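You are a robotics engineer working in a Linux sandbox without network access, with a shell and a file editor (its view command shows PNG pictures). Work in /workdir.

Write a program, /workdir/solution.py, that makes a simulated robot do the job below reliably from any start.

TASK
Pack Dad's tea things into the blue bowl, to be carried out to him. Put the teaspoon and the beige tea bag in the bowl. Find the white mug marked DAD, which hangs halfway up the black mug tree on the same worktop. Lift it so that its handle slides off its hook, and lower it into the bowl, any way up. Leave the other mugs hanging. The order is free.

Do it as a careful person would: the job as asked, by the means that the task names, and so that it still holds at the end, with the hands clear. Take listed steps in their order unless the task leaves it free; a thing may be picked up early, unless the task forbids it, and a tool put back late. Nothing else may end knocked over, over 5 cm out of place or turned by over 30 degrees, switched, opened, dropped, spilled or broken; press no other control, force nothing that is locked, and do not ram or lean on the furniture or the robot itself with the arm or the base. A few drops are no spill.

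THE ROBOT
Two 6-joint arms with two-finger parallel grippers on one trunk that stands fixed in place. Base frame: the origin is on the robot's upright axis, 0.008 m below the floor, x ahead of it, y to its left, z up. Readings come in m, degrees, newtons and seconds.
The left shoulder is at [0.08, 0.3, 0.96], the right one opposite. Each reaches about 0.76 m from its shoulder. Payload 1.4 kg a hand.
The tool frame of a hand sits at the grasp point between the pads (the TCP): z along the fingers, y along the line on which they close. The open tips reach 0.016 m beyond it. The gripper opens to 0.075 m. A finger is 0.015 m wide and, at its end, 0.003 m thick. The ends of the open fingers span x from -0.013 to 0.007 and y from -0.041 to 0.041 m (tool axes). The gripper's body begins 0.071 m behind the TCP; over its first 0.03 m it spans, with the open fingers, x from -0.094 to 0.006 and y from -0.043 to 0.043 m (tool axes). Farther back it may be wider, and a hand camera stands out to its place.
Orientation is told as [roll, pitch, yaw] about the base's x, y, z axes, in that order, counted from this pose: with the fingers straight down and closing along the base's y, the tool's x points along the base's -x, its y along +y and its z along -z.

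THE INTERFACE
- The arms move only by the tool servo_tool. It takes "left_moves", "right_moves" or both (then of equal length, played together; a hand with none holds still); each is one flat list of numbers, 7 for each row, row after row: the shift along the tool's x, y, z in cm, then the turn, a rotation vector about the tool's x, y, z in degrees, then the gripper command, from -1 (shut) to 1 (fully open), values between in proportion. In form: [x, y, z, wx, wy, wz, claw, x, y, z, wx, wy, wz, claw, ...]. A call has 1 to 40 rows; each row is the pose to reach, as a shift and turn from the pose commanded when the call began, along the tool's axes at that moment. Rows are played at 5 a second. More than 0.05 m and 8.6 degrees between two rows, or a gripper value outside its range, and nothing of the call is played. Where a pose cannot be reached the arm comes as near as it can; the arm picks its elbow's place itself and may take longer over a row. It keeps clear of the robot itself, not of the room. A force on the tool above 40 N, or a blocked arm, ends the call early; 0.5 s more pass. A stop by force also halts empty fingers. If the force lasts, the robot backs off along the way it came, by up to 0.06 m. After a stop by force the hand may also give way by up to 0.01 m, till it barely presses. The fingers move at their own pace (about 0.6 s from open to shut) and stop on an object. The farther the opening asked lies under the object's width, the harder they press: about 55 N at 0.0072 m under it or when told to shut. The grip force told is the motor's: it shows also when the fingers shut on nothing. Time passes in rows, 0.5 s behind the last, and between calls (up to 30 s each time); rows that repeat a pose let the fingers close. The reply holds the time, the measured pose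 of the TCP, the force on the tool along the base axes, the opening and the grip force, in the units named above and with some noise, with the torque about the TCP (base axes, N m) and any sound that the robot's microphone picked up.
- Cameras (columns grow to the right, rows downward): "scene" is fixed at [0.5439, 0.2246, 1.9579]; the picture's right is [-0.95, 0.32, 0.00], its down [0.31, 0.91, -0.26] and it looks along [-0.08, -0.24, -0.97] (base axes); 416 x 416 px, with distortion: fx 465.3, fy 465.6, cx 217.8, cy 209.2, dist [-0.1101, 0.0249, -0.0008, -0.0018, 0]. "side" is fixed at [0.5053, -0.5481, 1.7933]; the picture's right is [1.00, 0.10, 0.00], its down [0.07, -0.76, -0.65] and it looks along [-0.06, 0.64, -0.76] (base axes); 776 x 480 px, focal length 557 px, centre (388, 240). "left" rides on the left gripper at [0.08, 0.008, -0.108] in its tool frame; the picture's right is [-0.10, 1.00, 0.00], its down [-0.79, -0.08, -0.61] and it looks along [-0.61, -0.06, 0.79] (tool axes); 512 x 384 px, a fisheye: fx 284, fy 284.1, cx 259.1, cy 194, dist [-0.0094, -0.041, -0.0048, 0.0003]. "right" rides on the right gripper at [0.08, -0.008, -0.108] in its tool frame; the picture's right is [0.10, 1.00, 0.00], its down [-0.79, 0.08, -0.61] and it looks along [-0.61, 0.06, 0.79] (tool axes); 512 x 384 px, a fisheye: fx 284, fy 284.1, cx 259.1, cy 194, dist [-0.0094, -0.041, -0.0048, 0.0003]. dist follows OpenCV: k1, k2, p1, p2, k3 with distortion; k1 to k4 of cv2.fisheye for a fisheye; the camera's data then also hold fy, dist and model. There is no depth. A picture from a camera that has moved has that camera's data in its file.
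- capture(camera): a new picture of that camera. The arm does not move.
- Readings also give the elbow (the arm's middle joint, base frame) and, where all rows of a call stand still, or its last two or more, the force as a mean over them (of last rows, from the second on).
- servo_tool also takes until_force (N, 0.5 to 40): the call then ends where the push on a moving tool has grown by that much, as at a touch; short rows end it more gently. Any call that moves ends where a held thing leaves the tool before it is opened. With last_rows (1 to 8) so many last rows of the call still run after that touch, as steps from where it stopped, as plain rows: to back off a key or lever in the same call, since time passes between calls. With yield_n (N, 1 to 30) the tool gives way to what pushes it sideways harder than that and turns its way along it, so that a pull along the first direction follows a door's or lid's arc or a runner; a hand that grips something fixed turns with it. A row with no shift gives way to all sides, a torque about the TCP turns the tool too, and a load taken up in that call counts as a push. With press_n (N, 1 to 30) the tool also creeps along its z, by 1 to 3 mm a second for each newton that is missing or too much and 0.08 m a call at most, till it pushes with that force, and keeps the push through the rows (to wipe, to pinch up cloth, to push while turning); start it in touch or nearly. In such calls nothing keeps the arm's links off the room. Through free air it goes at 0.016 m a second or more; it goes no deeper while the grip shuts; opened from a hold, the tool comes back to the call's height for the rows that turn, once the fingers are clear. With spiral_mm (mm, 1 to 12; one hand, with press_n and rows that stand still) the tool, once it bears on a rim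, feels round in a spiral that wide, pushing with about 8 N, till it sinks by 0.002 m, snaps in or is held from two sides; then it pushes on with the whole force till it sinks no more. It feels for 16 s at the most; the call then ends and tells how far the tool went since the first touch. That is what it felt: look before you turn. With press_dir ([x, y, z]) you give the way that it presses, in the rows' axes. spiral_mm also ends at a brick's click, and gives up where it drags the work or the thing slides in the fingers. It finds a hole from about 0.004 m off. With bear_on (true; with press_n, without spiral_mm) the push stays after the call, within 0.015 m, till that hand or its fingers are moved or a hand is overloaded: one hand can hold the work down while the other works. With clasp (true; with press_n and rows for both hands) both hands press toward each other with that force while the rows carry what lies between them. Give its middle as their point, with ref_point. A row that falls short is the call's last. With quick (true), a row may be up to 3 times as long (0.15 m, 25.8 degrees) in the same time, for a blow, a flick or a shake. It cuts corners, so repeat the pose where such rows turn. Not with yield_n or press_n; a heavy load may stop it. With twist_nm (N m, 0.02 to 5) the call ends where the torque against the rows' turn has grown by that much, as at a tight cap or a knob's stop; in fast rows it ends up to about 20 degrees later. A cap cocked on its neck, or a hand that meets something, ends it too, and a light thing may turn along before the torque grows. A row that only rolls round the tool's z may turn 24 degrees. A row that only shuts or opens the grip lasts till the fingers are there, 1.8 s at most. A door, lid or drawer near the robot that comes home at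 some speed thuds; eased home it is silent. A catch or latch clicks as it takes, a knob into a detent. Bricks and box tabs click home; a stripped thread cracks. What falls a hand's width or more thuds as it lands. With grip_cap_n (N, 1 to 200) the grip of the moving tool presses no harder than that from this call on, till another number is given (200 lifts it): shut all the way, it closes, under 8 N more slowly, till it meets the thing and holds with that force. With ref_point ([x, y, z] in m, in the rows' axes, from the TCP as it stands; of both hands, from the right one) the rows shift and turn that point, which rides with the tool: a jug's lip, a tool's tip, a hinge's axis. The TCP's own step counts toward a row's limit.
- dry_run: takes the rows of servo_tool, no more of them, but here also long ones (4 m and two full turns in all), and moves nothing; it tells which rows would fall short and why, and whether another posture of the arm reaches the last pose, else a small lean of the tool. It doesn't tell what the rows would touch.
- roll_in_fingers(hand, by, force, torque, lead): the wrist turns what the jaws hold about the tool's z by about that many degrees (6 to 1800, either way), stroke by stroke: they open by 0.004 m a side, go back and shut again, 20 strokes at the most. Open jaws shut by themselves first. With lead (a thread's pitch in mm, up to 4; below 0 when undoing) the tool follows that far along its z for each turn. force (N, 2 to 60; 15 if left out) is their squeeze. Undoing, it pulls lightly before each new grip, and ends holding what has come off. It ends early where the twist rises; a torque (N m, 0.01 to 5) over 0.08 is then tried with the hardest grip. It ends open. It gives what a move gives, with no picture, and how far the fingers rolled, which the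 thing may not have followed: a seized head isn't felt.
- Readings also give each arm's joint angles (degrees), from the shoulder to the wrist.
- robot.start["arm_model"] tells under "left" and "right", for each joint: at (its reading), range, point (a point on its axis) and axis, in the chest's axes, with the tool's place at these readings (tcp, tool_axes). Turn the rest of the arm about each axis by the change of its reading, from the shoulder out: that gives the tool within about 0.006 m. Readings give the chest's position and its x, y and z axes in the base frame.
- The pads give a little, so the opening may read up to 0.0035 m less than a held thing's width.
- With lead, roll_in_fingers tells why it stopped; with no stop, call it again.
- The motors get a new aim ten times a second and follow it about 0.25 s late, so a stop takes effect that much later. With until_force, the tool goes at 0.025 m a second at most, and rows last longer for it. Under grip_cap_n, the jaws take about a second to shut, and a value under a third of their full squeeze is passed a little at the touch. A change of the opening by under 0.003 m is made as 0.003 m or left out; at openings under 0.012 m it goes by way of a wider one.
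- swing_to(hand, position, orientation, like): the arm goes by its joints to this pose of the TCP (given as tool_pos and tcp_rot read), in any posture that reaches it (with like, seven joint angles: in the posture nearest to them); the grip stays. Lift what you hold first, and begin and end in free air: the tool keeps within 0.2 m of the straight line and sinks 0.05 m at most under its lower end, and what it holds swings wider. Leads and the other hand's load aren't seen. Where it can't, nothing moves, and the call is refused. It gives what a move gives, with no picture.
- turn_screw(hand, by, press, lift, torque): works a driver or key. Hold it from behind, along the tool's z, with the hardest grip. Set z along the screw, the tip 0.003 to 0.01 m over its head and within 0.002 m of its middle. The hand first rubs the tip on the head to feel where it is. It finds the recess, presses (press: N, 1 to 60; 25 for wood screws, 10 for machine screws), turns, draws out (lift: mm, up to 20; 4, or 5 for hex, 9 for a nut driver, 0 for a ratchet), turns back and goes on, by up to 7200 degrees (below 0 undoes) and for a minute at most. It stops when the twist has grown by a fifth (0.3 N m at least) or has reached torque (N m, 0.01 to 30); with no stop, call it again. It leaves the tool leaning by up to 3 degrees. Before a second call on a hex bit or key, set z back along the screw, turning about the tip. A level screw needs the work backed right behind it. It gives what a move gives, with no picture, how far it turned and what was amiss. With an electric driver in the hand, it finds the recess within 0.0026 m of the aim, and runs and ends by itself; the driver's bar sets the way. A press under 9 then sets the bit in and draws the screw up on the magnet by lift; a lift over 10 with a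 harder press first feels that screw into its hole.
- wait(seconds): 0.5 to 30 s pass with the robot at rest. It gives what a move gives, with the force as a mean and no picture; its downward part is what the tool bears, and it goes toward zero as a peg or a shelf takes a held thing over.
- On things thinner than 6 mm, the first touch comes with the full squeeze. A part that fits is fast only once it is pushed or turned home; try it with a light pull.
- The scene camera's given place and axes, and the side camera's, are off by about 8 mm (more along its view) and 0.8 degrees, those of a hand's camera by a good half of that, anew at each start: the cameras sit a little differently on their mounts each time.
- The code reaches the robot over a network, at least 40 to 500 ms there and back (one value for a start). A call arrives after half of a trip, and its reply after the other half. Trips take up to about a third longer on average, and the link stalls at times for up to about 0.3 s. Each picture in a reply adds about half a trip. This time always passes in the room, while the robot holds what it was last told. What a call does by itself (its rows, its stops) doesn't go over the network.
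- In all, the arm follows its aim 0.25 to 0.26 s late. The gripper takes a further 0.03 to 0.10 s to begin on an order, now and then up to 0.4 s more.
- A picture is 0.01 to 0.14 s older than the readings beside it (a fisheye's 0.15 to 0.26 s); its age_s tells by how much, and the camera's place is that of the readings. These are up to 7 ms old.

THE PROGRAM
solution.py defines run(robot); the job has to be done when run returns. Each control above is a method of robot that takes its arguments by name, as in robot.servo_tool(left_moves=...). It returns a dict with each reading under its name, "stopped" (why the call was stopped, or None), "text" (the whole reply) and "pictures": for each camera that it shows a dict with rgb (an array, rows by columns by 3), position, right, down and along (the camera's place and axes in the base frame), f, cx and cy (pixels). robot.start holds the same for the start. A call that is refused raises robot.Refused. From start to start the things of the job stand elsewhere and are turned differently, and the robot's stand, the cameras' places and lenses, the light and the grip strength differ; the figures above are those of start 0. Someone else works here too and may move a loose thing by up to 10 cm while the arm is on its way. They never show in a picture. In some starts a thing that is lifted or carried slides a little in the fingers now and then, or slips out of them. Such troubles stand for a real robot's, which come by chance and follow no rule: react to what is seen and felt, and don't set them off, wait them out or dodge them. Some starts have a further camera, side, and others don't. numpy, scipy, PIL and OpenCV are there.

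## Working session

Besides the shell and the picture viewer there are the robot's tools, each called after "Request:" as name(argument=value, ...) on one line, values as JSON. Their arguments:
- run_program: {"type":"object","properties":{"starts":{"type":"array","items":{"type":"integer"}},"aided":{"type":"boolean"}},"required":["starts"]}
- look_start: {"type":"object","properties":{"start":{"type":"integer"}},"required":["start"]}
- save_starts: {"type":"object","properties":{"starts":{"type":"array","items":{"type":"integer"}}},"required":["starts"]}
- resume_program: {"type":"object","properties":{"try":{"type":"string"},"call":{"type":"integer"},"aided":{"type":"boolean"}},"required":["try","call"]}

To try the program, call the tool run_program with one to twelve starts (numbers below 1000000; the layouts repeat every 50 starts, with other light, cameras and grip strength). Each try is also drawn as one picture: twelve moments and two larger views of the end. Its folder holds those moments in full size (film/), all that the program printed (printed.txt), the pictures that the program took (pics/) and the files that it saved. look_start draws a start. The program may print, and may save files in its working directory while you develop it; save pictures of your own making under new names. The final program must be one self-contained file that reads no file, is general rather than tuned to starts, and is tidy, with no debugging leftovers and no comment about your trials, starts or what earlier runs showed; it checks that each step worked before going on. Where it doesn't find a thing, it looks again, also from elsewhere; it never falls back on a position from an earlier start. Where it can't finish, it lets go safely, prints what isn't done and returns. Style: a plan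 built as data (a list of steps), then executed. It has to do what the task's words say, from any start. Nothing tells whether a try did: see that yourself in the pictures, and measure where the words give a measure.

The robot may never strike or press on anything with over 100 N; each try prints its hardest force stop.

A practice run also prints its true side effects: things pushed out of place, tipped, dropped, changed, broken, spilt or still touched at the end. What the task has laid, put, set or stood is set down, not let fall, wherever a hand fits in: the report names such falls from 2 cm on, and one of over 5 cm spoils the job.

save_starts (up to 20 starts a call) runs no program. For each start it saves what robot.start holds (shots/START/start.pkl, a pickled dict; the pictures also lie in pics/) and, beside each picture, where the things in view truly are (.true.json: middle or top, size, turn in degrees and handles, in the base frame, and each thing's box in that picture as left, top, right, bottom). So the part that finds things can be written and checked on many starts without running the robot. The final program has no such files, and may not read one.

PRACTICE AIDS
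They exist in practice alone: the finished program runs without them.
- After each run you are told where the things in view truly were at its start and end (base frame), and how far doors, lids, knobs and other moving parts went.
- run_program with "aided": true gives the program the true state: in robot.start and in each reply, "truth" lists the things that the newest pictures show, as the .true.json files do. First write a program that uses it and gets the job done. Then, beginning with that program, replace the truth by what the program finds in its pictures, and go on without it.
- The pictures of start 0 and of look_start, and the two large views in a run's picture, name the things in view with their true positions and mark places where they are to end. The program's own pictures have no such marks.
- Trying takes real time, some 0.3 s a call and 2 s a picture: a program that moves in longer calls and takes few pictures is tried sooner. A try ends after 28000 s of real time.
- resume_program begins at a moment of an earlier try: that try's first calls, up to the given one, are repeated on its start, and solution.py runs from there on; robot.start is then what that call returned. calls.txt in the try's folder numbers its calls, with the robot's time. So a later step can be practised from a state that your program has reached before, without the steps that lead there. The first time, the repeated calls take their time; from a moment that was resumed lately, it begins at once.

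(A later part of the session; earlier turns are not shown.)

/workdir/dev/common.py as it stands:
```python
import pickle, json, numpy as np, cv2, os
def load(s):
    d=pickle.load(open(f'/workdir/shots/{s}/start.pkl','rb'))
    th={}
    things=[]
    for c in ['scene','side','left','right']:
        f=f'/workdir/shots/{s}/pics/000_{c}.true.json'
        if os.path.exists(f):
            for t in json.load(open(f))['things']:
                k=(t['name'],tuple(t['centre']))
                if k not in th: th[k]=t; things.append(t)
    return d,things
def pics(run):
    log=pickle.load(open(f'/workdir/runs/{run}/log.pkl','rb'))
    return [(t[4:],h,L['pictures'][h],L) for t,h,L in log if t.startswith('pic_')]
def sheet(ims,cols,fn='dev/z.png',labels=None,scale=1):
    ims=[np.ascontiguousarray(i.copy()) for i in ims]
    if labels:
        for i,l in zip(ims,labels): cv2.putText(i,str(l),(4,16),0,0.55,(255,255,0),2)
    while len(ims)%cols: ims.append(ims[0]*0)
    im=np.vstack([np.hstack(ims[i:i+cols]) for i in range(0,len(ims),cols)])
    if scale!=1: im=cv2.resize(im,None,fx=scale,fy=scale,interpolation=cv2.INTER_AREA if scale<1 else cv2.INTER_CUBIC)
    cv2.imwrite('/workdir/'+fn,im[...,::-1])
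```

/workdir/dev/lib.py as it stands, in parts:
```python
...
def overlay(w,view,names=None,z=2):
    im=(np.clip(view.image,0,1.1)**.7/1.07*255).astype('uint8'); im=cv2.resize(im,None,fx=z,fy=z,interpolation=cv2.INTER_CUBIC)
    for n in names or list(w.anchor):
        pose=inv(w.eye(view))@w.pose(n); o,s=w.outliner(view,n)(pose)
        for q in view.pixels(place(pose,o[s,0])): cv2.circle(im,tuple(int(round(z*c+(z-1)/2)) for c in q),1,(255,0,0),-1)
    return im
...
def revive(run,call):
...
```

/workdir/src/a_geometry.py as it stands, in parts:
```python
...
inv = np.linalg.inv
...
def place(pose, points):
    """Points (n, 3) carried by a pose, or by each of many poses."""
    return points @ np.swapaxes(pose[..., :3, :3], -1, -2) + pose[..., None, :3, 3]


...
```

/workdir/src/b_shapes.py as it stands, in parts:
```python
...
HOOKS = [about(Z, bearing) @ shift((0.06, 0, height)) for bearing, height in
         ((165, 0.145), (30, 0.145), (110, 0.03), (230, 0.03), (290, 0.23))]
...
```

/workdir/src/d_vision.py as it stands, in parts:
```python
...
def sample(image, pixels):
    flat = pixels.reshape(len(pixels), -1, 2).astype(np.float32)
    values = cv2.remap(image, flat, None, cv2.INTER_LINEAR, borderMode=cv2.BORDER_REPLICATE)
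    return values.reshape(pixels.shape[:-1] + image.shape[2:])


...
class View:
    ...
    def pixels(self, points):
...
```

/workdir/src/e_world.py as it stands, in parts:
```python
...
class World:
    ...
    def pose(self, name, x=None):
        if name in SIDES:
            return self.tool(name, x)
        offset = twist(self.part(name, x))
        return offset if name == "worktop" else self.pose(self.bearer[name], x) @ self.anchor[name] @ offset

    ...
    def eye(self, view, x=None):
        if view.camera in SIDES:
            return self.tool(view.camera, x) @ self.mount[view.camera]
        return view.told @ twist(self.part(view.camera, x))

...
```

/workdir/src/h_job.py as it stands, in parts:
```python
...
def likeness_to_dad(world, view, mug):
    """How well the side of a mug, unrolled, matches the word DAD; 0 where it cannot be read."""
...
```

```bash
cd /workdir && cat src/h_job*
```

```text
# ----------------------------------------------------------------------------------- the job

LOOSE, HELD, PACKED = "loose", "held", "packed"
PUSH = {"tea bag": 0.004, "teaspoon": 0.011}
WEIGHT = {"tea bag": 0.0, "teaspoon": 0.0, "mug": 3.0}
GRIP_FORCE = {"tea bag": 6, "teaspoon": 30, "mug": 200}
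HELD_WIDTH = {"tea bag": (0.03, 0.062), "teaspoon": (0.0025, 0.043), "mug": (0.004, 0.022)}
MUG_AT_REST = [np.eye(4), along(Z, MUG_HEIGHT) @ about(X, 180),
               *(along(Z, 0.0393) @ about(X, 88.4) @ about(Z, roll) @ shift(-MUG_MIDDLE) for roll in (-29, -151))]
POSTURES = {"bowl": np.eye(4)[None], "room": about(Z, np.arange(-60, 61, 3)), "tree": about(Z, np.arange(-30, 31, 6)),
            "tea bag": about(Z, np.arange(0, 90, 15)), "teaspoon": about(Z, np.arange(0, 360, 6)),
            "mug": np.vstack([about(Z, np.arange(0, 360, 12)) @ pose for pose in MUG_AT_REST])}
SPOON_FALLEN = np.vstack([POSTURES["teaspoon"],
                          *(POSTURES["teaspoon"] @ along(Z, 0.009) @ about(Y, -3) @ about(X, roll) for roll in (90, -90))])
SPOON_IN_BOWL = along(Z, 0.042) @ POSTURES["teaspoon"] @ about(Y, 28)
PARKED = np.array([-15.0, -40, 95, 75, 0, 0])
LETTERING = np.array([0, MUG_RADIUS, 0.043])


def strokes(image):
    """What is left of a picture without its broad shading."""
    return image - cv2.GaussianBlur(image, (0, 0), 5, sigmaY=0.1)


def likeness_to_dad(world, view, mug):
    """How well the side of a mug, unrolled, matches the word DAD; 0 where it cannot be read."""
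    around, up = np.meshgrid(np.radians(np.arange(122, 58, -0.75)), np.arange(0.03, 0.057, 0.0005))
    points = place(mug, np.stack([0.0393 * np.cos(around), 0.0393 * np.sin(around), up], -1))
    eye = world.eye(view)
    probes = points[13:42:14, 18:67:12].reshape(-1, 3) + 0.003 * mug[:3, 1]
    ray = origin(eye) - probes.mean(0)
    pixel = length(ray) / view.focal[0]
    if (pixel > 0.0015 or unit(ray) @ mug[:3, 1] < 0.5 or not view.shows(place(inv(eye), probes)).all()
            or not world.in_sight(origin(eye), probes, [view.camera]).all()):
        return 0.0
    word = np.zeros((120, 300), np.uint8)
    cv2.putText(word, "DAD", (20, 95), cv2.FONT_HERSHEY_COMPLEX, 3, 255, 4)
    left, top, width, height = cv2.boundingRect(word)
    patch = strokes(sample(view.image.mean(2), view.pixels(place(inv(eye), points))))
    best = 0.0
    for span in range(46, 60, 2):
        letters = cv2.resize(word[top:top + height, left:left + width], (span, 27), interpolation=cv2.INTER_AREA)
        letters = strokes(cv2.GaussianBlur(np.pad(letters, 5).astype(np.float32), (0, 0), pixel / 0.0007))
        best = max(best, cv2.matchTemplate(-patch, letters, cv2.TM_CCOEFF_NORMED).max())
    return best


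class Job:
    def __init__(self, robot):
        self.robot = robot
        self.world = World(robot.start)
        self.arms = {side: Arm(robot, self.world, side) for side in SIDES}
        self.fixed_cameras = [camera for camera in ("scene", "side") if camera in robot.start["pictures"]]
        self.viewpoints = []                        # where the hands' cameras have searched from
        self.empty_spots = []                       # where the thing that is sought turned out not to be
        self.likeness = np.zeros(len(HOOKS))        # of each mug's lettering to DAD
        self.holds = {name: [] for name in SKIN}    # the grips tried so far
        self.inside = self.contents = None          # how the bowl's inside looked last, and after the last packing
        self.arm = self.grip = self.gripped = None  # the arm at work, its grip and the pose that this is for
        self.way_back, self.lifted = [], False      # the poses by which the held thing rose, and if it came free
        self.placing = None                         # the tool's pose that sets it down, from the bowl's foot
        self.hook = None                            # where on the tree the mug marked DAD hangs

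    def state(self, name):
        bearer = self.world.bearer.get(name)
        return HELD if bearer in SIDES else PACKED if bearer == "bowl" else LOOSE

    # Looking

    def search_worktop(self, view, name, lenient=False):
        """Look for a thing wherever the worktop has room; if lenient, for a spoon on edge or half hidden."""
        world = self.world
        postures, rigour, berth = (SPOON_FALLEN, 0.6, 0.14) if lenient else (POSTURES[name], 1.0, 0.0)

        def has_room(poses):
            middles = place(poses, MIDDLE[name][None])[..., 0, :]
            gaps = world.distance(middles + 0.005 * Z, [*SIDES, "worktop", *SKIN])
            free = (from_edge(world, middles) > 0.012) & (gaps > 0.7 * MIDDLE[name][2])
            for spot, radius in [(origin(world.pose("bowl")), 0.055), (origin(world.pose("tree")), berth),
                                 *product(self.empty_spots, [0.015])]:
                free &= length((middles - spot)[..., :2]) > radius
            return free

        middle = origin(world.pose("room") @ shift((0.12, -0.33, 0)))
        return world.search(view, name, postures, middle, 0.36, has_room, rigour=rigour)

    def search(self, view, name):
        """Look for a thing wherever it may have got to."""
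        world = self.world
        if name not in SKIN:
            pose = world.pose(name)
            return world.search(view, name, about(Z, heading(pose)) @ POSTURES[name], origin(pose), 0.15)
        if self.state(name) == LOOSE:
            return self.search_worktop(view, name)
        bowl = origin(world.pose("bowl"))
        return name == "teaspoon" and world.search(view, name, SPOON_IN_BOWL, bowl, 0.05, doubt=IN_BOWL, bearer="bowl")

    def picture(self, camera):
        return self.world.view(camera, self.robot.capture(camera=camera)["pictures"][camera])

    def study(self, view, wanted):
        """Bring the model up to date; tell whether the wanted thing shows (True), is gone (False) or neither."""
        world = self.world
        results = {name: world.track(view, name) for name in world.things
                   if name in world.bearer and (name != "tea bag" or self.state(name) == LOOSE)}
        if results["bowl"] is False or (wanted == "bowl" and not results["bowl"]):
            results["bowl"] = self.search(view, "bowl") or results["bowl"]
        if results["tree"] is False and view.camera == "scene":
            results["tree"] = self.search(view, "tree")
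        if wanted in SKIN and self.state(wanted) != HELD and not results.get(wanted):
            results[wanted] = self.search(view, wanted) or results.get(wanted)
        if results["tree"] and self.hook is None:
            for i in HALFWAY_HOOKS:
                self.likeness[i] = max(self.likeness[i], likeness_to_dad(world, view, world.pose("tree") @ HOOKS[i]))
        return results.get(wanted)

    def look(self, camera, wanted=None):
        return self.study(self.picture(camera), wanted)

    def look_at(self, target, facing, wanted=None, sides=SIDES, margin=0.04):
        """Take a free hand's camera to a new place from which it sees the target, and look."""
        free = [side for side in sides if not self.world.borne_by(side)]
        options = {side: choose_viewpoint(self.world, side, target, unit(facing), self.viewpoints, margin) for side in free}
        side = min(options, key=lambda s: options[s][1])
        if options[side][0] is None:
            return None
        self.arms[side].opening = FULL_OPENING
        self.viewpoints.append(origin(options[side][0] @ self.world.mount[side]))
        self.arms[side].travel(options[side][0])
        return self.look(side, wanted)

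    def park(self, *sides):
        """Take hands back from the worktop, their cameras on the things."""
        for side in sides:
            tool = links(side, PARKED * (SIDES[side], 1, 1, 1, 1, 1))[-1]
            if apart(self.arms[side].tool(), tool)[0] > 0.03 and not self.world.borne_by(side):
                self.arms[side].travel(tool)

    def find_bowl(self):
        if not (any(self.look(camera, "bowl") for camera in [*self.fixed_cameras, *SIDES])
                or self.look_at(origin(self.world.pose("bowl")), Z, "bowl")):
            raise Setback("the bowl is not to be seen")

    def bowl_has_more(self):
        """Whether the bowl's inside, seen from above, has changed since the last packing."""
        self.park(*SIDES)
        view = self.picture("scene")
        if not self.study(view, "bowl"):
            self.find_bowl()
        ticks = np.linspace(-0.06, 0.06, 49)
        mouth = block(ticks, ticks, [BOWL_HEIGHT]).reshape(49, 49, 3)
        inside = sample(view.image, view.pixels(place(inv(self.world.eye(view)), mouth + origin(self.world.pose("bowl")))))
        inside = inside[length(mouth[..., :2]) < 0.06]
        self.inside = inside / np.percentile(inside, 85, axis=0)
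        if self.contents is None:
            self.contents = self.inside
        return np.mean(np.abs(self.inside - self.contents).max(1) > 0.1) > 0.13

    # Actions

    def find_worktop(self, _):
        """Find the bowl, the worktop's corner and the mug tree from above."""
        world = self.world

        def around_bowl(poses):
            x, y = np.moveaxis(place(inv(poses), origin(world.pose("bowl"))[None])[..., 0, :2], -1, 0)
            return (x > 0.02) & (x < 0.3) & (y < -0.02) & (y > -0.5)

        for camera in self.fixed_cameras:
            view = self.picture(camera)
            if (world.search(view, "bowl", POSTURES["bowl"], 0.55 * X, 0.45)
                    and world.search(view, "room", POSTURES["room"], origin(world.pose("bowl")), 0.45, around_bowl)):
                nook = world.pose("room") @ shift((0.31, -0.13, 0))
                if not world.search(view, "tree", [about(Z, heading(nook))], origin(nook), 0.12):
                    world.put("tree", nook, spread((0.025, 0.035, 0.0004), (0.3, 0.3, 2)))
                for name in FLAT:
                    self.search(view, name)
                return
        raise Setback("the bowl and the worktop are not to be seen")

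    def find_fingers(self, _):
        """Find each hand's fingers in its own camera, against two backgrounds."""
        for side in SIDES:
            self.park(side)
            picture = self.robot.capture(camera=side)["pictures"][side]
            if not self.world.calibrate(side, [self.robot.start["pictures"][side], picture]):
                raise Setback(f"the {side} camera does not show its fingers")
            self.study(self.world.view(side, picture), None)

    def survey(self, _):
        """Look at the worktop with both hands, which also shows the errors of their joints."""
        room = self.world.pose("room")
        seen = []
        for side in SIDES:
            seen.append(self.look_at(origin(room @ shift((0.16, -0.17, 0.08))), 0.5 * Z - room[:3, 0], "tree", [side], 0.07))
            self.park(side)
        if not any(seen):
            raise Setback("the mug tree is not to be seen")
        self.bowl_has_more()

    def read_mugs(self, name):
        """Read the mugs that hang halfway up the tree, and expect the one marked DAD on its hook."""
        world = self.world
        if self.hook is None:
            for hook in (*HALFWAY_HOOKS[:1] * 3, *HALFWAY_HOOKS[1:]):
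                if self.likeness.max() < 0.55:
                    mug = world.pose("tree") @ HOOKS[hook]
                    self.look_at(place(mug, LETTERING)[0], mug[:3, 1])
            if self.likeness.max() < 0.46:
                raise Setback("no mug marked DAD is to be seen")
            self.hook = world.hooks.pop(self.likeness.argmax())
        if name not in world.bearer:
            doubt = spread(0.0015, (0.7, 0.7, 1.5)) * (25 if self.holds[name] else 1)
            world.put(name, world.pose("tree") @ self.hook, doubt, "tree")

    def locate(self, name):
        """See the thing anew: first from above, then with the hands from ever other places."""
        world = self.world
        self.park(*SIDES)
        spots = [place(world.pose(name), MIDDLE[name])[0]] * 2 if name in world.bearer else []
        for camera in [*self.fixed_cameras, *SIDES]:
            seen = self.look(camera, name)
            if seen:
                return
            if seen is False and camera == "scene" and name in FLAT:
                self.empty_spots.append(spots[0])
                world.forget(name)
        if self.holds[name] and self.bowl_has_more():
            print(f"The {name} has fallen into the bowl")
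            world.put(name, world.pose("bowl") @ along(Z, 0.015), spread(0.01, 15), "bowl")
            return
        doubted, self.empty_spots = self.empty_spots, []
        for spot in [*spots, *place(world.pose("room"), block([0.15], (-0.15, -0.45, -0.3, -0.05), [0]))]:
            if self.look_at(spot, Z, name):
                return
        self.empty_spots = doubted
        self.park(*SIDES)
        for camera in self.fixed_cameras:
            if name == "teaspoon" and self.search_worktop(self.picture(camera), name, lenient=True):
                return
        raise Setback(f"the {name} is not to be seen")

    def aim_anew(self, name):
        """Look with the gripping hand, and carry the grip along with the thing."""
        if self.look(self.arm.side, name) is False:
            raise Setback(f"the {name} is no longer where it was")
        pose, grip = self.world.pose(name), self.grip
        distance, angle = apart(self.gripped, pose)
        change, self.gripped = pose @ inv(self.gripped), pose
        self.grip = grip._replace(at=change @ grip.at, hover=change @ grip.hover, way_out=change @ grip.way_out)
        cost = crowding(self.world, self.arm.side, self.grip.at[None], grip.opening, (name, "worktop"))
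        if distance > 0.015 or angle > 8 or not np.isfinite(cost):
            raise Setback(f"the {name} lies otherwise than the grip was planned for")

    def reach(self, name):
        """Choose a grip and bring the open fingers round the thing, looking on the way."""
        side, self.grip = choose_grip(self.world, name, self.holds[name])
        self.gripped = self.world.pose(name)
        self.park(*SIDES.keys() - {side})
        arm = self.arm = self.arms[side]
        arm.opening = self.grip.opening
        arm.travel(self.grip.hover, stop_short=0.06)
        self.aim_anew(name)
        arm.travel(self.grip.hover)
        self.aim_anew(name)
        self.holds[name].append(self.grip.hold)
        if name == "mug":
            arm.glide(self.grip.at @ along(Z, -0.03), step=0.008, within=0.003)
            self.aim_anew(name)
            arm.glide(self.grip.at, step=0.006, within=0.002)
        else:
            arm.glide(along(Z, 0.012) @ self.grip.at, step=0.008, within=0.003)
            self.aim_anew(name)
            if arm.lower(self.grip.at, doubt=0.005, push=PUSH[name]) > 0.011:
                raise Setback("the fingers do not get down to the worktop")

    def still_holds(self, name):
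        low, high = HELD_WIDTH[name]
        return low < self.world.width[self.arm.side] < high

    def check_hold(self, name):
        if not self.still_holds(name):
            raise Setback(f"the {name} is not in the fingers")

    def check_unhooking(self, tool):
        """See that the tree stays, and that over its hook the mug has risen about as far as the tool should."""
        if self.look(self.arm.side, "tree") is False:
            raise Setback("the mug tree has moved")
        mug = self.world.pose("mug")
        planned, seen = place(np.array([tool @ self.grip.hold, mug]), SKIN["mug"])[..., 2].min(1)
        if length(origin(inv(self.gripped) @ mug)[:2]) < MUG_RADIUS and planned - seen > HOOK_LIFT - MUG_HEIGHT:
            raise Setback("the mug does not come off its hook")

    def take(self, name):
        """Shut the fingers and lift the thing free."""
        world, arm = self.world, self.arm
        arm.jaws(0, GRIP_FORCE[name])
        self.check_hold(name)
        pose = arm.tool() @ self.grip.hold
        skew = apart(self.gripped, pose)[1]     # which the jaws may not have taken out
        world.put(name, pose, spread((0.003, 0.003 + skew / 2500, 0.003), (3, 3, 3 + skew / 2)), arm.side)
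        self.way_back, self.lifted = [self.grip.at], False
        arm.weight_at = place(self.grip.hold, MIDDLE[name])[0]
        arm.bear(WEIGHT[name])
        for pose in self.grip.way_out:
            arm.glide(pose, within=0.005)
            self.check_hold(name)
            if name == "mug":
                self.check_unhooking(pose)
            if name == "teaspoon" and self.look(arm.side, name) is False and len(self.holds[name]) < 4:
                raise Setback("the teaspoon has turned in the fingers")
            self.way_back = [*self.way_back, pose] if pose[2, 3] > self.grip.at[2, 3] + 0.01 else [pose]
        self.lifted = True

    def carry(self, name):
        """Bring the thing to the bowl, looking at the bowl until the placing that is chosen stays the same."""
        world, arm = self.world, self.arm
        self.check_hold(name)
        self.find_bowl()
        for moves in range(4):
            goal, _ = choose_placing(world, arm.side, name, inv(arm.tool()) @ world.pose(name), world.width[arm.side])
            if goal is None:
                raise Setback(f"found no way to set the {name} down in the bowl")
            self.placing = shift(-origin(world.pose("bowl"))) @ goal
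            above = along(Z, OVER_RIM[name]) @ goal
            near = above if name == "mug" else choose_approach(world, arm.side, name, above)
            distance, angle = apart(arm.tool(), near)
            if moves and distance < 0.02 and angle < 12:
                return
            arm.travel(near)
            self.check_hold(name)
            world.loosen(name, spread(0.002, 2))
            if not self.look(arm.side, "bowl"):
                self.find_bowl()

    def over_placing(self, height):
        return shift(origin(self.world.pose("bowl")) + height * Z) @ self.placing

    def set_down(self, name):
        """Take the thing over the rim, lower it into the bowl and let go."""
        arm = self.arm
        above, low = self.over_placing(OVER_RIM[name]), self.over_placing(0.025)
        if name == "mug":
            arm.glide(above, within=0.003)
        else:
            arm.play(np.vstack([between(arm.tool(), above, 60), between(above, low, 30)]), 0.022)
        arm.glide(low, step=0.008, within=0.003)
        if self.look(arm.side, "bowl") is False or apart(self.over_placing(0.025), low)[0] > 0.012:
            raise Setback("the bowl has moved")
        if name != "mug":
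            arm.glide(self.over_placing(0.001), step=0.005)
        elif arm.lower(self.over_placing(0), doubt=0.025) > 0.03:
            raise Setback("the mug does not go into the bowl")
        self.check_hold(name)
        self.let_go(name, "bowl")

    def let_go(self, name, bearer="worktop"):
        self.arm.bear(0.0)
        self.world.put(name, self.world.pose(name), spread(0.008, 10), bearer)
        self.arm.jaws(min(self.world.width[self.arm.side] + SLACK, FULL_OPENING), GRIP_FORCE[name])
        self.arm.glide(choose_retreat(self.world, self.arm.side, 0.07))

    def put_back(self, name):
        """Leave the held thing where it was taken."""
        arm = self.arm
        if self.lifted:
            arm.travel(self.way_back[-1])
        for pose in self.way_back[:0:-1]:
            arm.glide(pose, within=0.005)
        arm.glide(along(Z, 0.012) @ self.way_back[0], step=0.008)
        arm.lower(self.way_back[0], doubt=0.01)
        self.let_go(name)

    def lay_down(self, name):
        """Leave the held thing on whatever is under it."""
        height = place(self.world.pose(name), SKIN[name])[:, 2].min() - self.world.height()
        self.arm.lower(along(Z, -height) @ self.arm.tool(), doubt=0.005)
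        self.let_go(name)

    def confirm(self, name):
        """See from above that the thing has arrived."""
        if not self.bowl_has_more():
            self.world.forget(name)
            raise Setback(f"the {name} does not show in the bowl")
        self.contents = self.inside
        self.look("scene", name)

    def withdraw(self, _):
        """Take the hands clear, and see that nothing has come out of the bowl again."""
        self.park(*SIDES)
        view = self.picture("scene")
        for name in self.world.borne_by("bowl"):
            if self.search_worktop(view, name):
                print(f"Not done: the {name} lies outside the bowl again")

    def recover(self, name):
        """After a setback, find out what the hand holds and get it into free air."""
        world, arm = self.world, self.arm
        if arm is None:
            return
        if self.state(name) == HELD:
            arm.jaws(0, GRIP_FORCE[name])
            if not self.still_holds(name):
                world.forget(name)
                arm.weight = 0.0
            elif not self.lifted:
                self.put_back(name)
            else:
                arm.glide(choose_retreat(world, arm.side, 0.05))
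                return
        arm.jaws(arm.opening or self.grip.opening)
        if world.distance(origin(arm.tool())[None], SIDES)[0] < 0.06:
            arm.glide(choose_retreat(world, arm.side, 0.06))


# Each action of a step is done if the step's thing is in the state beside it.
Step = namedtuple("Step", "goal thing actions")
LOOKING_ROUND = [(LOOSE, Job.find_worktop), (LOOSE, Job.find_fingers), (LOOSE, Job.survey)]
PACKING = [(LOOSE, Job.locate), (LOOSE, Job.reach), (LOOSE, Job.take),
           (HELD, Job.carry), (HELD, Job.set_down), (PACKED, Job.confirm)]
GIVING_UP = [(HELD, Job.put_back), (HELD, Job.lay_down), (HELD, Job.let_go)]
PLAN = [
    Step("find the bowl and the mug tree", None, LOOKING_ROUND),
    Step("put the tea bag in the bowl", "tea bag", PACKING),
    Step("put the teaspoon in the bowl", "teaspoon", PACKING),
    Step("lower the mug marked DAD into the bowl", "mug", [(LOOSE, Job.read_mugs), *PACKING]),
    Step("take the hands clear", None, [(LOOSE, Job.withdraw)]),
]
ATTEMPTS = 10


def succeeds(job, step, actions):
    try:
        for state, action in actions:
            if job.state(step.thing) == state:
                action(job, step.thing)
    except (Setback, np.linalg.LinAlgError) as setback:
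        print(f"Trying to {step.goal}: {setback}")
        return False
    return True


def carry_out(job, step):
    job.arm, job.viewpoints, job.empty_spots = None, [], []
    for _ in range(ATTEMPTS):
        if succeeds(job, step, step.actions):
            return True
        succeeds(job, step, [(job.state(step.thing), Job.recover)])
    for action in GIVING_UP:
        succeeds(job, step, [action])
    return False


def run(robot):
    job = Job(robot)
    undone = [step for step in PLAN[1:] if not carry_out(job, step)] if carry_out(job, PLAN[0]) else PLAN
    for step in undone:
        print(f"Not done: {step.goal}")
```

View /workdir/dev/z.jpg

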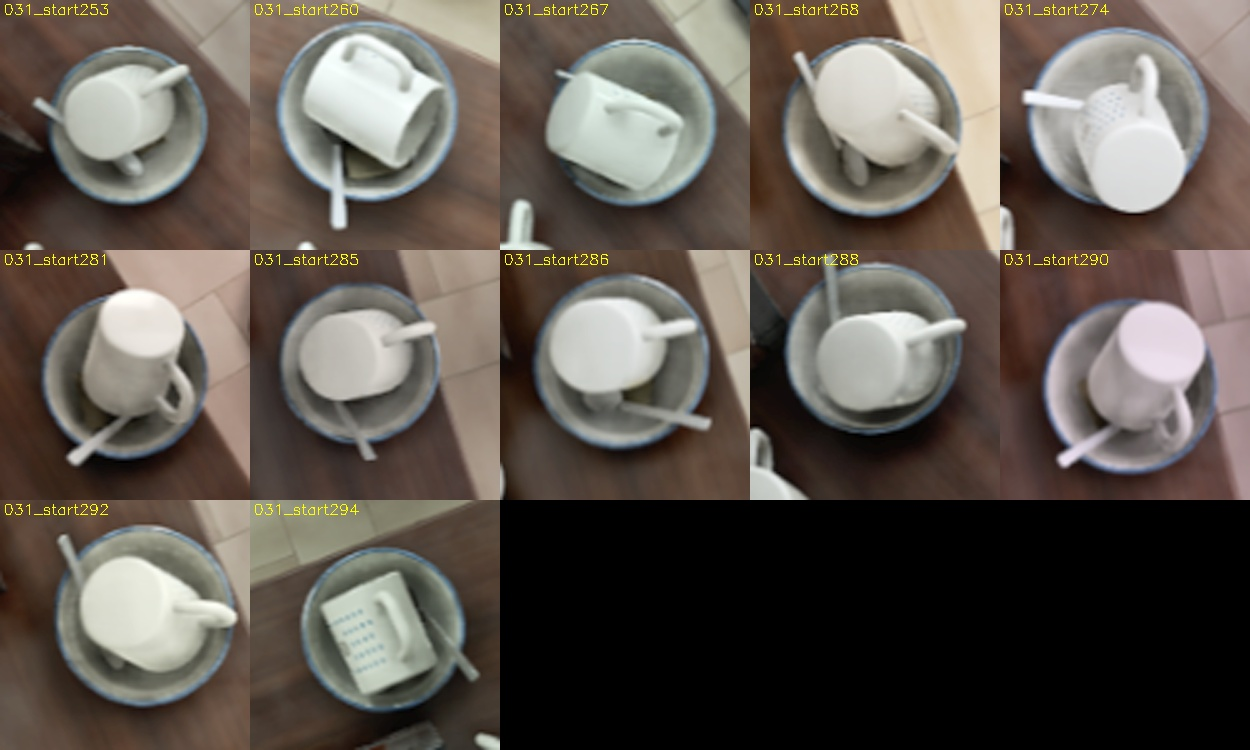

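```bash
cd /workdir && ls runs | tail -15; grep -i "likeness" runs/031*/detail.txt | tail -40; cat dev/ends.py
```

```text
027_start234
027_start236
027_start241
031_start253
031_start260
031_start267
031_start268
031_start274
031_start281
031_start285
031_start286
031_start288
031_start290
031_start292
031_start294
# ends.py RUNPREFIX.. : crops of the last film frame + last hand pic around the bowl
import sys,glob,pickle,cv2,numpy as np
ims=[]
for d in sorted(sum([glob.glob(f'/workdir/runs/{a}*') for a in sys.argv[1:]],[])):
    f=cv2.imread(d+'/film.png'); big=f[600:,:640]
    g=(big[...,1].astype(int)-big[...,0]>100)&(big[...,1].astype(int)-big[...,2]>100)
    ys,xs=np.nonzero(g); last=cv2.imread(sorted(glob.glob(d+'/film/*.png'))[-1]); H,W=last.shape[:2]
    k=400/H; x0=(640-W*k)/2
    cx,cy=((xs.min()+6-x0)/k,np.median(ys[xs<xs.min()+3])/k) if len(xs) else (W/2,H/2)
    r=50; c=cv2.getRectSubPix(last,(2*r,2*r),(float(cx),float(cy))); c=cv2.resize(c,(250,250),interpolation=cv2.INTER_CUBIC)
    c=(255*(c/255.)**.7).astype('uint8'); cv2.putText(c,d.split('/')[-1],(3,14),0,.5,(0,255,255),1); ims.append(c)
while len(ims)%5: ims.append(ims[0]*0)
cv2.imwrite('/workdir/dev/z.jpg',np.vstack([np.hstack(ims[i:i+5]) for i in range(0,len(ims),5)]))
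```

```bash
cd /workdir && cat src/z_debug.py; ls runs/031_start285 runs/031_start285/pics | head -70; grep -i -n "like\|dad" runs/031_start285/detail.txt | head -30; cat dev/lib.py
```

```text
# ---- debugging wrapper
import pickle, traceback, time
np.set_printoptions(precision=3, suppress=True, linewidth=200)
_run = run; _SKIP = ()
class _Rec:
    def __init__(s, r): s.r = r; s.start = r.start; s.Refused = r.Refused; s.log = []; s.truth = None; s.n = 0
    def __getattr__(s, k):
        def f(**kw):
            L = getattr(s.r, k)(**kw); s.log.append((k, kw, L)); s.n += 1
            if k == 'capture': s.truth = L.get('truth')
            if L.get('stopped'): _p('   STOP', L['stopped'])
            if 'sound' in L['text'] or 'heard' in L['text']: print([l for l in L['text'].split('\n') if 'sound' in l or 'heard' in l])
            return L
        return f
_ims = []
def _overlay(w, view):
    im = np.ascontiguousarray((np.clip(view.image, 0, 1.1) ** .7 / 1.07 * 255).astype('uint8'))
    for n in w.anchor:
        pose = inv(w.eye(view)) @ w.pose(n); o, s = w.outliner(view, n)(pose)
        for q in view.pixels(place(pose, o[s, 0]))[::2]: cv2.circle(im, tuple(int(round(c)) for c in q), 1, (255, 0, 0), -1)
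    return cv2.resize(im, (512, 384))
def _wrap(cls, name, after=None, before=None):
    f = getattr(cls, name)
    def g(self, *a, **k):
        if before: before(self, *a, **k)
        r = f(self, *a, **k)
        if after: after(self, r, *a, **k)
        return r
    g.__name__ = name; setattr(cls, name, g)
_tr = []
_om = View.match
def _m(self, *a, **k):
    r = _om(self, *a, **k); self.lastm = r; return r
View.match = _m
_wrap(World, 'track', lambda w, r, v, n: v.lastm.share > .2 and _tr.append(f"{n.replace('tea','').strip()}{ {True:'+',False:'X',None:'.'}[r]}{v.lastm.support:.2f}/{v.lastm.share:.1f}"))
_out = []; _short = []
def _p(*a): _out.append(' '.join(str(x) for x in a))
_print = print
def print(*a): _p(*a); _short.append(f"c{_rob[0].n} " + ' '.join(str(x) for x in a)[-150:].replace('Trying to ','').replace('; the commanded pose is now the measured one','').replace('put the ','').replace(' in the bowl:',':'))
_rob = []
def _st(j, r, v, wanted):
    w = j.world; s = ''; e0 = 0
    for n, k in (('bowl', 'cereal bowl'), ('tea bag',) * 2, ('teaspoon',) * 2, ('mug',) * 2):
        T = [t for t in getattr(j.robot, 'truth', None) or [] if t['name'] == k]
        if T and n in w.anchor:
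            p = place(w.pose(n), np.array({'bowl': (0, 0, .0305), 'mug': (.0185, 0, .046)}.get(n, (0, 0, .0035))))[0]
            e = min((p - t['centre'] for t in T), key=length); s += f" {n[-4:]}{(e*1000).round().astype(int).tolist()}".replace(', ', ',')
    _p(f"  pic{len(_ims)} c{j.robot.n} {v.camera}", *_tr, '|', s, f'dad {j.likeness[:2].round(2)}' if len(w.hooks) == 5 else ''); _tr.clear()
    im = _overlay(w, v); cv2.putText(im, f'{len(_ims)} c{j.robot.n}', (4, 378), 0, .6, (255, 255, 0), 2); _ims.append(im)
    _states[j.robot.n] = dict(eye=w.eye(v), poses={n: w.pose(n) for n in [*w.anchor, *SIDES]}, bearer=dict(w.bearer), width=dict(w.width), mount=dict(w.mount))
_states = {}
_wrap(Job, 'study', _st)
def _snd(a, r, aims, *k):
    L = a.robot.log[-1][2]; h = a.side
    _p(f"     c{a.robot.n} {h[0]} n{len(aims)} at {origin(a.tool())-Z*a.world.height()} miss {((origin(aims[-1])-origin(a.tool()))*1000).round().astype(int)} {apart(aims[-1],a.tool())[1]:.1f} b {a.bias[1:4].round(1)} F {np.round(L[h+'_wrist_force']).astype(int)} w {L[h+'_width']} g {L[h+'_gripper_force']:.0f}")
_wrap(Arm, 'follow', _snd)
_wrap(Arm, 'jaws', lambda a, r, *k: _snd(a, r, [a.tool()]))
_wrap(Arm, 'lower', lambda a, r, *k, **kw: _info.append(f'gap{r*1000:.0f}'))
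_info = []
def _bh2(j, r): _info.append(f"chg{np.mean(np.abs(j.inside - j.contents).max(1) > 0.1):.2f}")
_wrap(Job, 'bowl_has_more', _bh2)
_FAULT = {}
_tv = Arm.travel
def _travel(a, goal, stop_short=0.0):
    load = a.world.borne_by(a.side)
    if load and load[0] in _FAULT:
        _tv(a, goal, _FAULT.pop(load[0])); a.jaws(min(.075, a.world.width[a.side] + .03)); a.opening = 0; raise Setback('FAULT')
    _tv(a, goal, stop_short)
Arm.travel = _travel
def _act(f):
    def g(j, n):
        if n in _SKIP: return
        _p('>', f.__name__, n); r = f(j, n)
        if f.__name__ == 'take': _info.append(f"{n[-3:]}:{j.arm.side[0]} t{np.degrees(np.arccos(-j.grip.at[2,2])):.0f} l{np.degrees(np.arcsin(j.grip.at[2,1])):.0f} s{apart(j.gripped, j.grip.at @ j.grip.hold)[1]:.0f} w{j.world.width[j.arm.side]*1000:.0f}")
        if f.__name__ == 'read_mugs': _info.append(f"dad{j.likeness[:2].round(2)}")
        return r
    return g
PLAN = [s._replace(actions=[(k, _act(f)) for k, f in s.actions]) for s in PLAN]
def run(robot):
    rec = _Rec(robot); _rob[:] = [rec]
    try: _run(rec)
    except Exception: _p(traceback.format_exc()); _short.append(traceback.format_exc()[-700:])
    finally:
        pickle.dump((robot.start, rec.log), open('log.pkl', 'wb')); pickle.dump(_states, open('states.pkl', 'wb')); open('detail.txt', 'w').write('\n'.join(_out) + '\n')
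        ims = _ims + [np.zeros((384, 512, 3), 'uint8')] * (-len(_ims) % 12)
        for k in range(0, len(ims), 12): cv2.imwrite(f'ov{k//12}.jpg', np.vstack([np.hstack(ims[i:i + 4]) for i in range(k, k + 12, 4)])[..., ::-1])
        _print('\n'.join(_short + [' '.join(_info)]))
runs/031_start285:
calls.txt
detail.txt
film
film.png
log.pkl
ov0.jpg
ov1.jpg
ov2.jpg
ov3.jpg
pics
printed.txt
solution.py
states.pkl

runs/031_start285/pics:
000_left.json
000_left.png
000_right.json
000_right.png
000_scene.json
000_scene.png
000_side.json
000_side.png
001_scene.json
001_scene.png
004_left.json
004_left.png
007_right.json
007_right.png
010_left.json
010_left.png
015_right.json
015_right.png
018_scene.json
018_scene.png
019_scene.json
019_scene.png
022_left.json
022_left.png
024_left.json
024_left.png
027_left.json
027_left.png
040_scene.json
040_scene.png
042_left.json
042_left.png
046_left.json
046_left.png
053_scene.json
053_scene.png
054_scene.json
054_scene.png
055_scene.json
055_scene.png
058_left.json
058_left.png
060_left.json
060_left.png
063_left.json
063_left.png
079_left.json
079_left.png
080_scene.json
080_scene.png
084_left.json
084_left.png
086_left.json
086_left.png
4:  pic0 c3 left bowl+0.84/1.0 tree+0.88/0.8 room+1.00/0.9 bag+0.83/1.0 spoon+0.87/1.0 |  dad [0. 0.]
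6:  pic1 c5 right bowl+0.71/1.0 tree+0.52/0.6 room+0.94/0.9 bag.0.64/0.6 spoon+0.98/1.0 |  dad [0. 0.]
9:  pic2 c7 left bowl+0.99/0.5 tree+0.58/0.8 bag+1.00/0.4 |  dad [0. 0.]
12:  pic3 c10 right bowl+0.87/0.7 tree+0.46/0.9 room+0.98/0.3 bag+0.75/0.6 |  dad [0.49 0.  ]
14:  pic4 c12 scene bowl+0.98/1.0 tree+0.88/0.9 room+0.99/0.8 bag+1.00/1.0 spoon+1.00/1.0 |  dad [0.49 0.  ]
16:  pic5 c13 scene bowl+0.98/1.0 tree+0.87/0.9 room+1.00/0.8 bag+1.00/1.0 spoon+1.00/1.0 |  dad [0.49 0.  ]
19:  pic6 c15 left bowl+0.82/0.8 tree+0.82/0.4 room+0.95/0.8 bag+1.00/1.0 spoon+0.72/0.9 |  dad [0.49 0.  ]
21:  pic7 c17 left bowl+0.72/0.6 tree+0.73/0.4 room+1.00/0.8 bag+1.00/1.0 spoonX0.25/0.5 |  dad [0.49 0.  ]
23:  pic8 c19 left bowl+0.84/0.5 tree.0.69/0.3 room+0.96/0.8 bag+0.96/1.0 spoon.0.96/1.0 |  dad [0.49 0.  ]
35:  pic9 c30 scene bowl+0.98/1.0 tree+0.90/0.9 room+0.98/0.7 spoon+1.00/1.0 |  dad [0.49 0.  ]
37:  pic10 c32 left bowl+0.73/0.8 tree.0.41/0.3 room+1.00/0.4 |  dad [0.49 0.  ]
41:  pic11 c35 left bowl+0.65/0.9 tree.0.34/0.4 room+1.00/0.3 |  dad [0.49 0.  ]
47:  pic12 c40 scene bowl+0.97/1.0 tree+0.88/0.9 room+0.99/0.8 spoon+1.00/1.0 |  dad [0.49 0.  ]
48:  pic13 c41 scene bowl+0.97/1.0 tree+0.88/0.9 room+1.00/0.8 spoon+1.00/1.0 |  dad [0.49 0.  ]
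50:  pic14 c42 scene bowl+0.97/1.0 tree+0.87/0.9 room+1.00/0.8 spoon+1.00/1.0 |  dad [0.49 0.  ]
53:  pic15 c44 left bowl.0.94/0.2 room.1.00/0.2 spoon+1.00/1.0 |  dad [0.49 0.  ]
55:  pic16 c46 left room.1.00/0.2 spoon+0.95/1.0 |  dad [0.49 0.  ]
57:  pic17 c48 left room.1.00/0.2 spoon+0.86/1.0 |  dad [0.49 0.  ]
71:  pic18 c62 left room.1.00/0.2 spoon.1.00/0.2 |  dad [0.49 0.  ]
73:  pic19 c63 scene bowl+0.98/1.0 tree+0.87/0.9 room+0.98/0.7 spoon.0.00/0.4 |  dad [0.49 0.  ]
75:  pic20 c66 left bowl+0.70/0.6 tree+0.68/0.5 room+0.81/0.4 spoon.0.81/0.4 |  dad [0.49 0.  ]
77:  pic21 c68 left bowl+0.70/0.5 tree+0.67/0.5 room.0.85/0.4 spoon.0.85/0.4 |  dad [0.49 0.  ]
79:  pic22 c70 left bowl+0.68/0.5 tree+0.69/0.8 room+0.99/0.7 spoon.0.99/0.7 |  dad [0.49 0.  ]
81:  pic23 c72 left bowl+0.70/0.5 tree+0.69/0.5 room+0.88/0.4 spoon.0.88/0.4 |  dad [0.49 0.  ]
86:  pic24 c76 left bowl+0.83/0.8 |  dad [0.49 0.  ]
92:  pic25 c81 scene bowl+0.97/1.0 tree+0.87/0.9 room+1.00/0.8 spoon+0.79/1.0 |  dad [0.49 0.  ]
93:  pic26 c82 scene bowl+0.97/1.0 tree+0.86/0.9 room+1.00/0.8 spoon+0.79/1.0 |  dad [0.49 0.  ]
96:  pic27 c85 left tree.0.34/0.8 |  dad [0.49 0.  ]
98:  pic28 c87 right bowl+0.89/0.8 tree.0.35/0.8 spoon.0.47/0.4 |  dad [0.49 0.  ]
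100:  pic29 c89 left tree.0.37/0.7 |  dad [0.49 0.  ]
import sys,glob,time,pickle,os
sys.path.insert(0,'/workdir/dev')
from common import *
exec(''.join(open(f).read() for f in sorted(glob.glob('/workdir/src/[a-y]_*.py'))))
np.set_printoptions(precision=4,suppress=True,linewidth=200)
def overlay(w,view,names=None,z=2):
    im=(np.clip(view.image,0,1.1)**.7/1.07*255).astype('uint8'); im=cv2.resize(im,None,fx=z,fy=z,interpolation=cv2.INTER_CUBIC)
    for n in names or list(w.anchor):
        pose=inv(w.eye(view))@w.pose(n); o,s=w.outliner(view,n)(pose)
        for q in view.pixels(place(pose,o[s,0])): cv2.circle(im,tuple(int(round(z*c+(z-1)/2)) for c in q),1,(255,0,0),-1)
    return im
def get(T,n): return next((t for t in T if t['name']==n),None)
def yaw(P): return np.degrees(np.arctan2(P[1,0],P[0,0]))
def truth_world(s):
    st,T=load(s); w=World(st); v=w.view('scene',st['pictures']['scene']); anyw=lambda P:np.ones(P.shape[:-2],bool)
    w.search(v,'bowl',[np.eye(4)],np.array([.55,0]),.4,anyw); b=origin(w.pose('bowl'))
    def al(P):
        c=np.einsum('...ji,...j->...i',P[...,:3,:3],b-origin(P)); return (c[...,0]>.03)&(c[...,0]<.25)&(c[...,1]<-.03)&(c[...,1]>-.45)
    w.search(v,'room',about(Z,np.arange(-60,61,3.)),b+[-.05,.15,0],.3,al)
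    tb=get(T,'cereal bowl'); z=tb['foot_top_z'][0]; R=shift(np.r_[(tb['centre']-b)[:2],z-b[2]])@w.pose('room'); w.x[:]=0; w.x[w.slot['worktop'][2]]=z-NOMINAL_WORKTOP; tiny=spread(1e-3,.1)
    w.put('room',R,tiny)
    for n,k in(('bowl','cereal bowl'),('tea bag',)*2,('teaspoon',)*2):
        t=get(T,k); w.put(n,shift([*t['centre'][:2],z])@about(Z,t['yaw']*(n!='bowl')),tiny)
    m=[t for t in T if t['name']=='mug' and abs(t['centre'][2]-z-.191)<.01 and abs(t['yaw'])>100][0]
    M=shift(m['centre'])@about(Z,m['yaw'])@shift((-.0185,0,-.046)); w.put('mug',M,tiny); w.put('tree',M@inv(HOOKS[0]),tiny); w.hooks.pop(0)
    return w
def desc(side,T):
    z=T[:3,2]; return f"{side[0].upper()} tilt {np.degrees(np.arccos(-z[2])):3.0f} lean {np.degrees(np.arcsin(T[2,1])):3.0f} q {joints_for(side,T).round().astype(int).tolist()}"
def revive(run,call):
    st,log=pickle.load(open(f'/workdir/runs/{run}/log.pkl','rb')); s=pickle.load(open(f'/workdir/runs/{run}/states.pkl','rb'))[call]
    w=World(st); w.x[:]=0; w.cov*=0.01; w.mount=s['mount']; w.width=dict(s['width']); w.x[w.slot['worktop'][2]]=s['poses']['bowl'][2,3]-NOMINAL_WORKTOP
    for h in SIDES: w.reading[h]=s['poses'][h]
    for n in ('room','bowl','tree','mug','tea bag','teaspoon'):
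        if n in s['bearer']: w.put(n,s['poses'][n],spread(.001,.5),s['bearer'][n])
    if 'mug' in s['bearer']: w.hooks.pop(0)
    k,kw,L=log[call-1]; c=kw['camera']; v=View(c,L['pictures'][c])
    if c in SIDES: v.cover_hand(inv(w.mount[c]),w.width[c])
    else: v.told=s['eye']
    return w,v,L
```

```bash
cd /workdir && sed -n 92,112p runs/031_start285/detail.txt; cat runs/031_start285/printed.txt; cat > dev/t_dad.py <<'E'
from lib import *
run=sys.argv[1]; ims=[]
for c in map(int,sys.argv[2:]):
    w,v,L=revive(run,c)
    im=overlay(w,v,['tree'],z=1)
    mug=w.pose('tree')@HOOKS[0]
    around, up = np.meshgrid(np.radians(np.arange(122, 58, -0.75)), np.arange(0.03, 0.057, 0.0005))
    pts = place(mug, np.stack([0.0393 * np.cos(around), 0.0393 * np.sin(around), up], -1))
    px=v.pixels(place(inv(w.eye(v)), pts))
    patch=sample(v.image,px); patch=cv2.resize((np.clip(patch/patch.max(),0,1)*255).astype('uint8'),None,fx=2,fy=2)
    im=cv2.resize(im,(512,384)); im[:patch.shape[0],:patch.shape[1]]=patch
    cv2.putText(im,f'{c} {likeness_to_dad(w,v,mug):.2f}',(4,378),0,.6,(255,255,0),2); ims.append(im)
while len(ims)%3: ims.append(ims[0]*0)
cv2.imwrite('z.jpg',np.vstack([np.hstack(ims[i:i+3]) for i in range(0,len(ims),3)])[...,::-1])
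E
cd dev && python3 t_dad.py 031_start285 10 85 87 89 91
```

```text
  pic25 c81 scene bowl+0.97/1.0 tree+0.87/0.9 room+1.00/0.8 spoon+0.79/1.0 |  dad [0.49 0.  ]
  pic26 c82 scene bowl+0.97/1.0 tree+0.86/0.9 room+1.00/0.8 spoon+0.79/1.0 |  dad [0.49 0.  ]
> read_mugs mug
     c84 l n33 at [0.65  0.191 0.215] miss [ 0 -1  2] 0.3 b [ 0. -0. -0.] F [-4  2 -2] w 0.0747 g 0
  pic27 c85 left tree.0.34/0.8 |  dad [0.49 0.  ]
     c86 r n25 at [0.565 0.038 0.151] miss [0 1 2] 0.2 b [0. 0. 0.] F [-6 -3  0] w 0.075 g 0
  pic28 c87 right bowl+0.89/0.8 tree.0.35/0.8 spoon.0.47/0.4 |  dad [0.49 0.  ]
     c88 l n19 at [0.61  0.181 0.228] miss [ 0 -1  6] 0.7 b [ 0. -0. -0.] F [ 7 -3  3] w 0.0747 g 0
  pic29 c89 left tree.0.37/0.7 |  dad [0.49 0.  ]
     c91 l n40 at [0.704 0.377 0.21 ] miss [1 0 0] 0.2 b [ 0. -0. -0.] F [-7 -2 -3] w 0.0747 g 0
  pic30 c92 left bowl+0.90/0.6 tree+0.53/0.9 |  dad [0.49 0.34]
> locate mug
     c94 l n32 at [0.263 0.247 0.205] miss [ 2 -2 -1] 0.4 b [ 0. -0. -0.] F [2 2 4] w 0.0747 g 0
     c95 r n25 at [ 0.264 -0.246  0.207] miss [ 1  1 -3] 0.7 b [0. 0. 0.] F [0 2 1] w 0.075 g 0
  pic31 c96 scene bowl+0.97/1.0 tree+0.88/0.7 room+1.00/0.8 mug+0.90/1.0 spoon+0.79/1.0 |  
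> reach mug
     c97 l n15 at [0.549 0.292 0.181] miss [-1  0  4] 0.5 b [ 0. -0. -0.] F [-4 -1 -2] w 0.0396 g 0
  pic32 c98 left bowl+0.66/0.4 tree+0.55/0.7 mug+0.79/0.9 spoon.0.79/0.9 |  
     c99 l n6 at [0.605 0.302 0.176] miss [ 0 -1  3] 0.3 b [ 0. -0. -0.] F [-7 -2 -2] w 0.0396 g 0
  pic33 c100 left tree+0.58/0.5 mug+0.85/0.9 spoon.0.85/0.9 |  
     c101 l n7 at [0.634 0.292 0.177] miss [0 0 2] 0.2 b [ 0. -0. -0.] F [-4  0 -1] w 0.0396 g 0
chg0.00 gap0 bag:l t35 l-0 s0 w44 chg0.55 gap-1 oon:l t50 l-0 s0 w6 chg0.35 dad[0.49 0.34] mug:l t90 l-0 s0 w10 gap2 chg0.91Traceback (most recent call last):
  File "/workdir/dev/t_dad.py", line 4, in <module>
    w,v,L=revive(run,c)
          ~~~~~~^^^^^^^
  File "/workdir/dev/lib.py", line 30, in revive
    st,log=pickle.load(open(f'/workdir/runs/{run}/log.pkl','rb')); s=pickle.load(open(f'/workdir/runs/{run}/states.pkl','rb'))[call]
                                                                     ~~~~~~~~~~~~~~~~~~~~~~~~~~~~~~~~~~~~~~~~~~~~~~~~~~~~~~~~~^^^^^^
KeyError: 91
```

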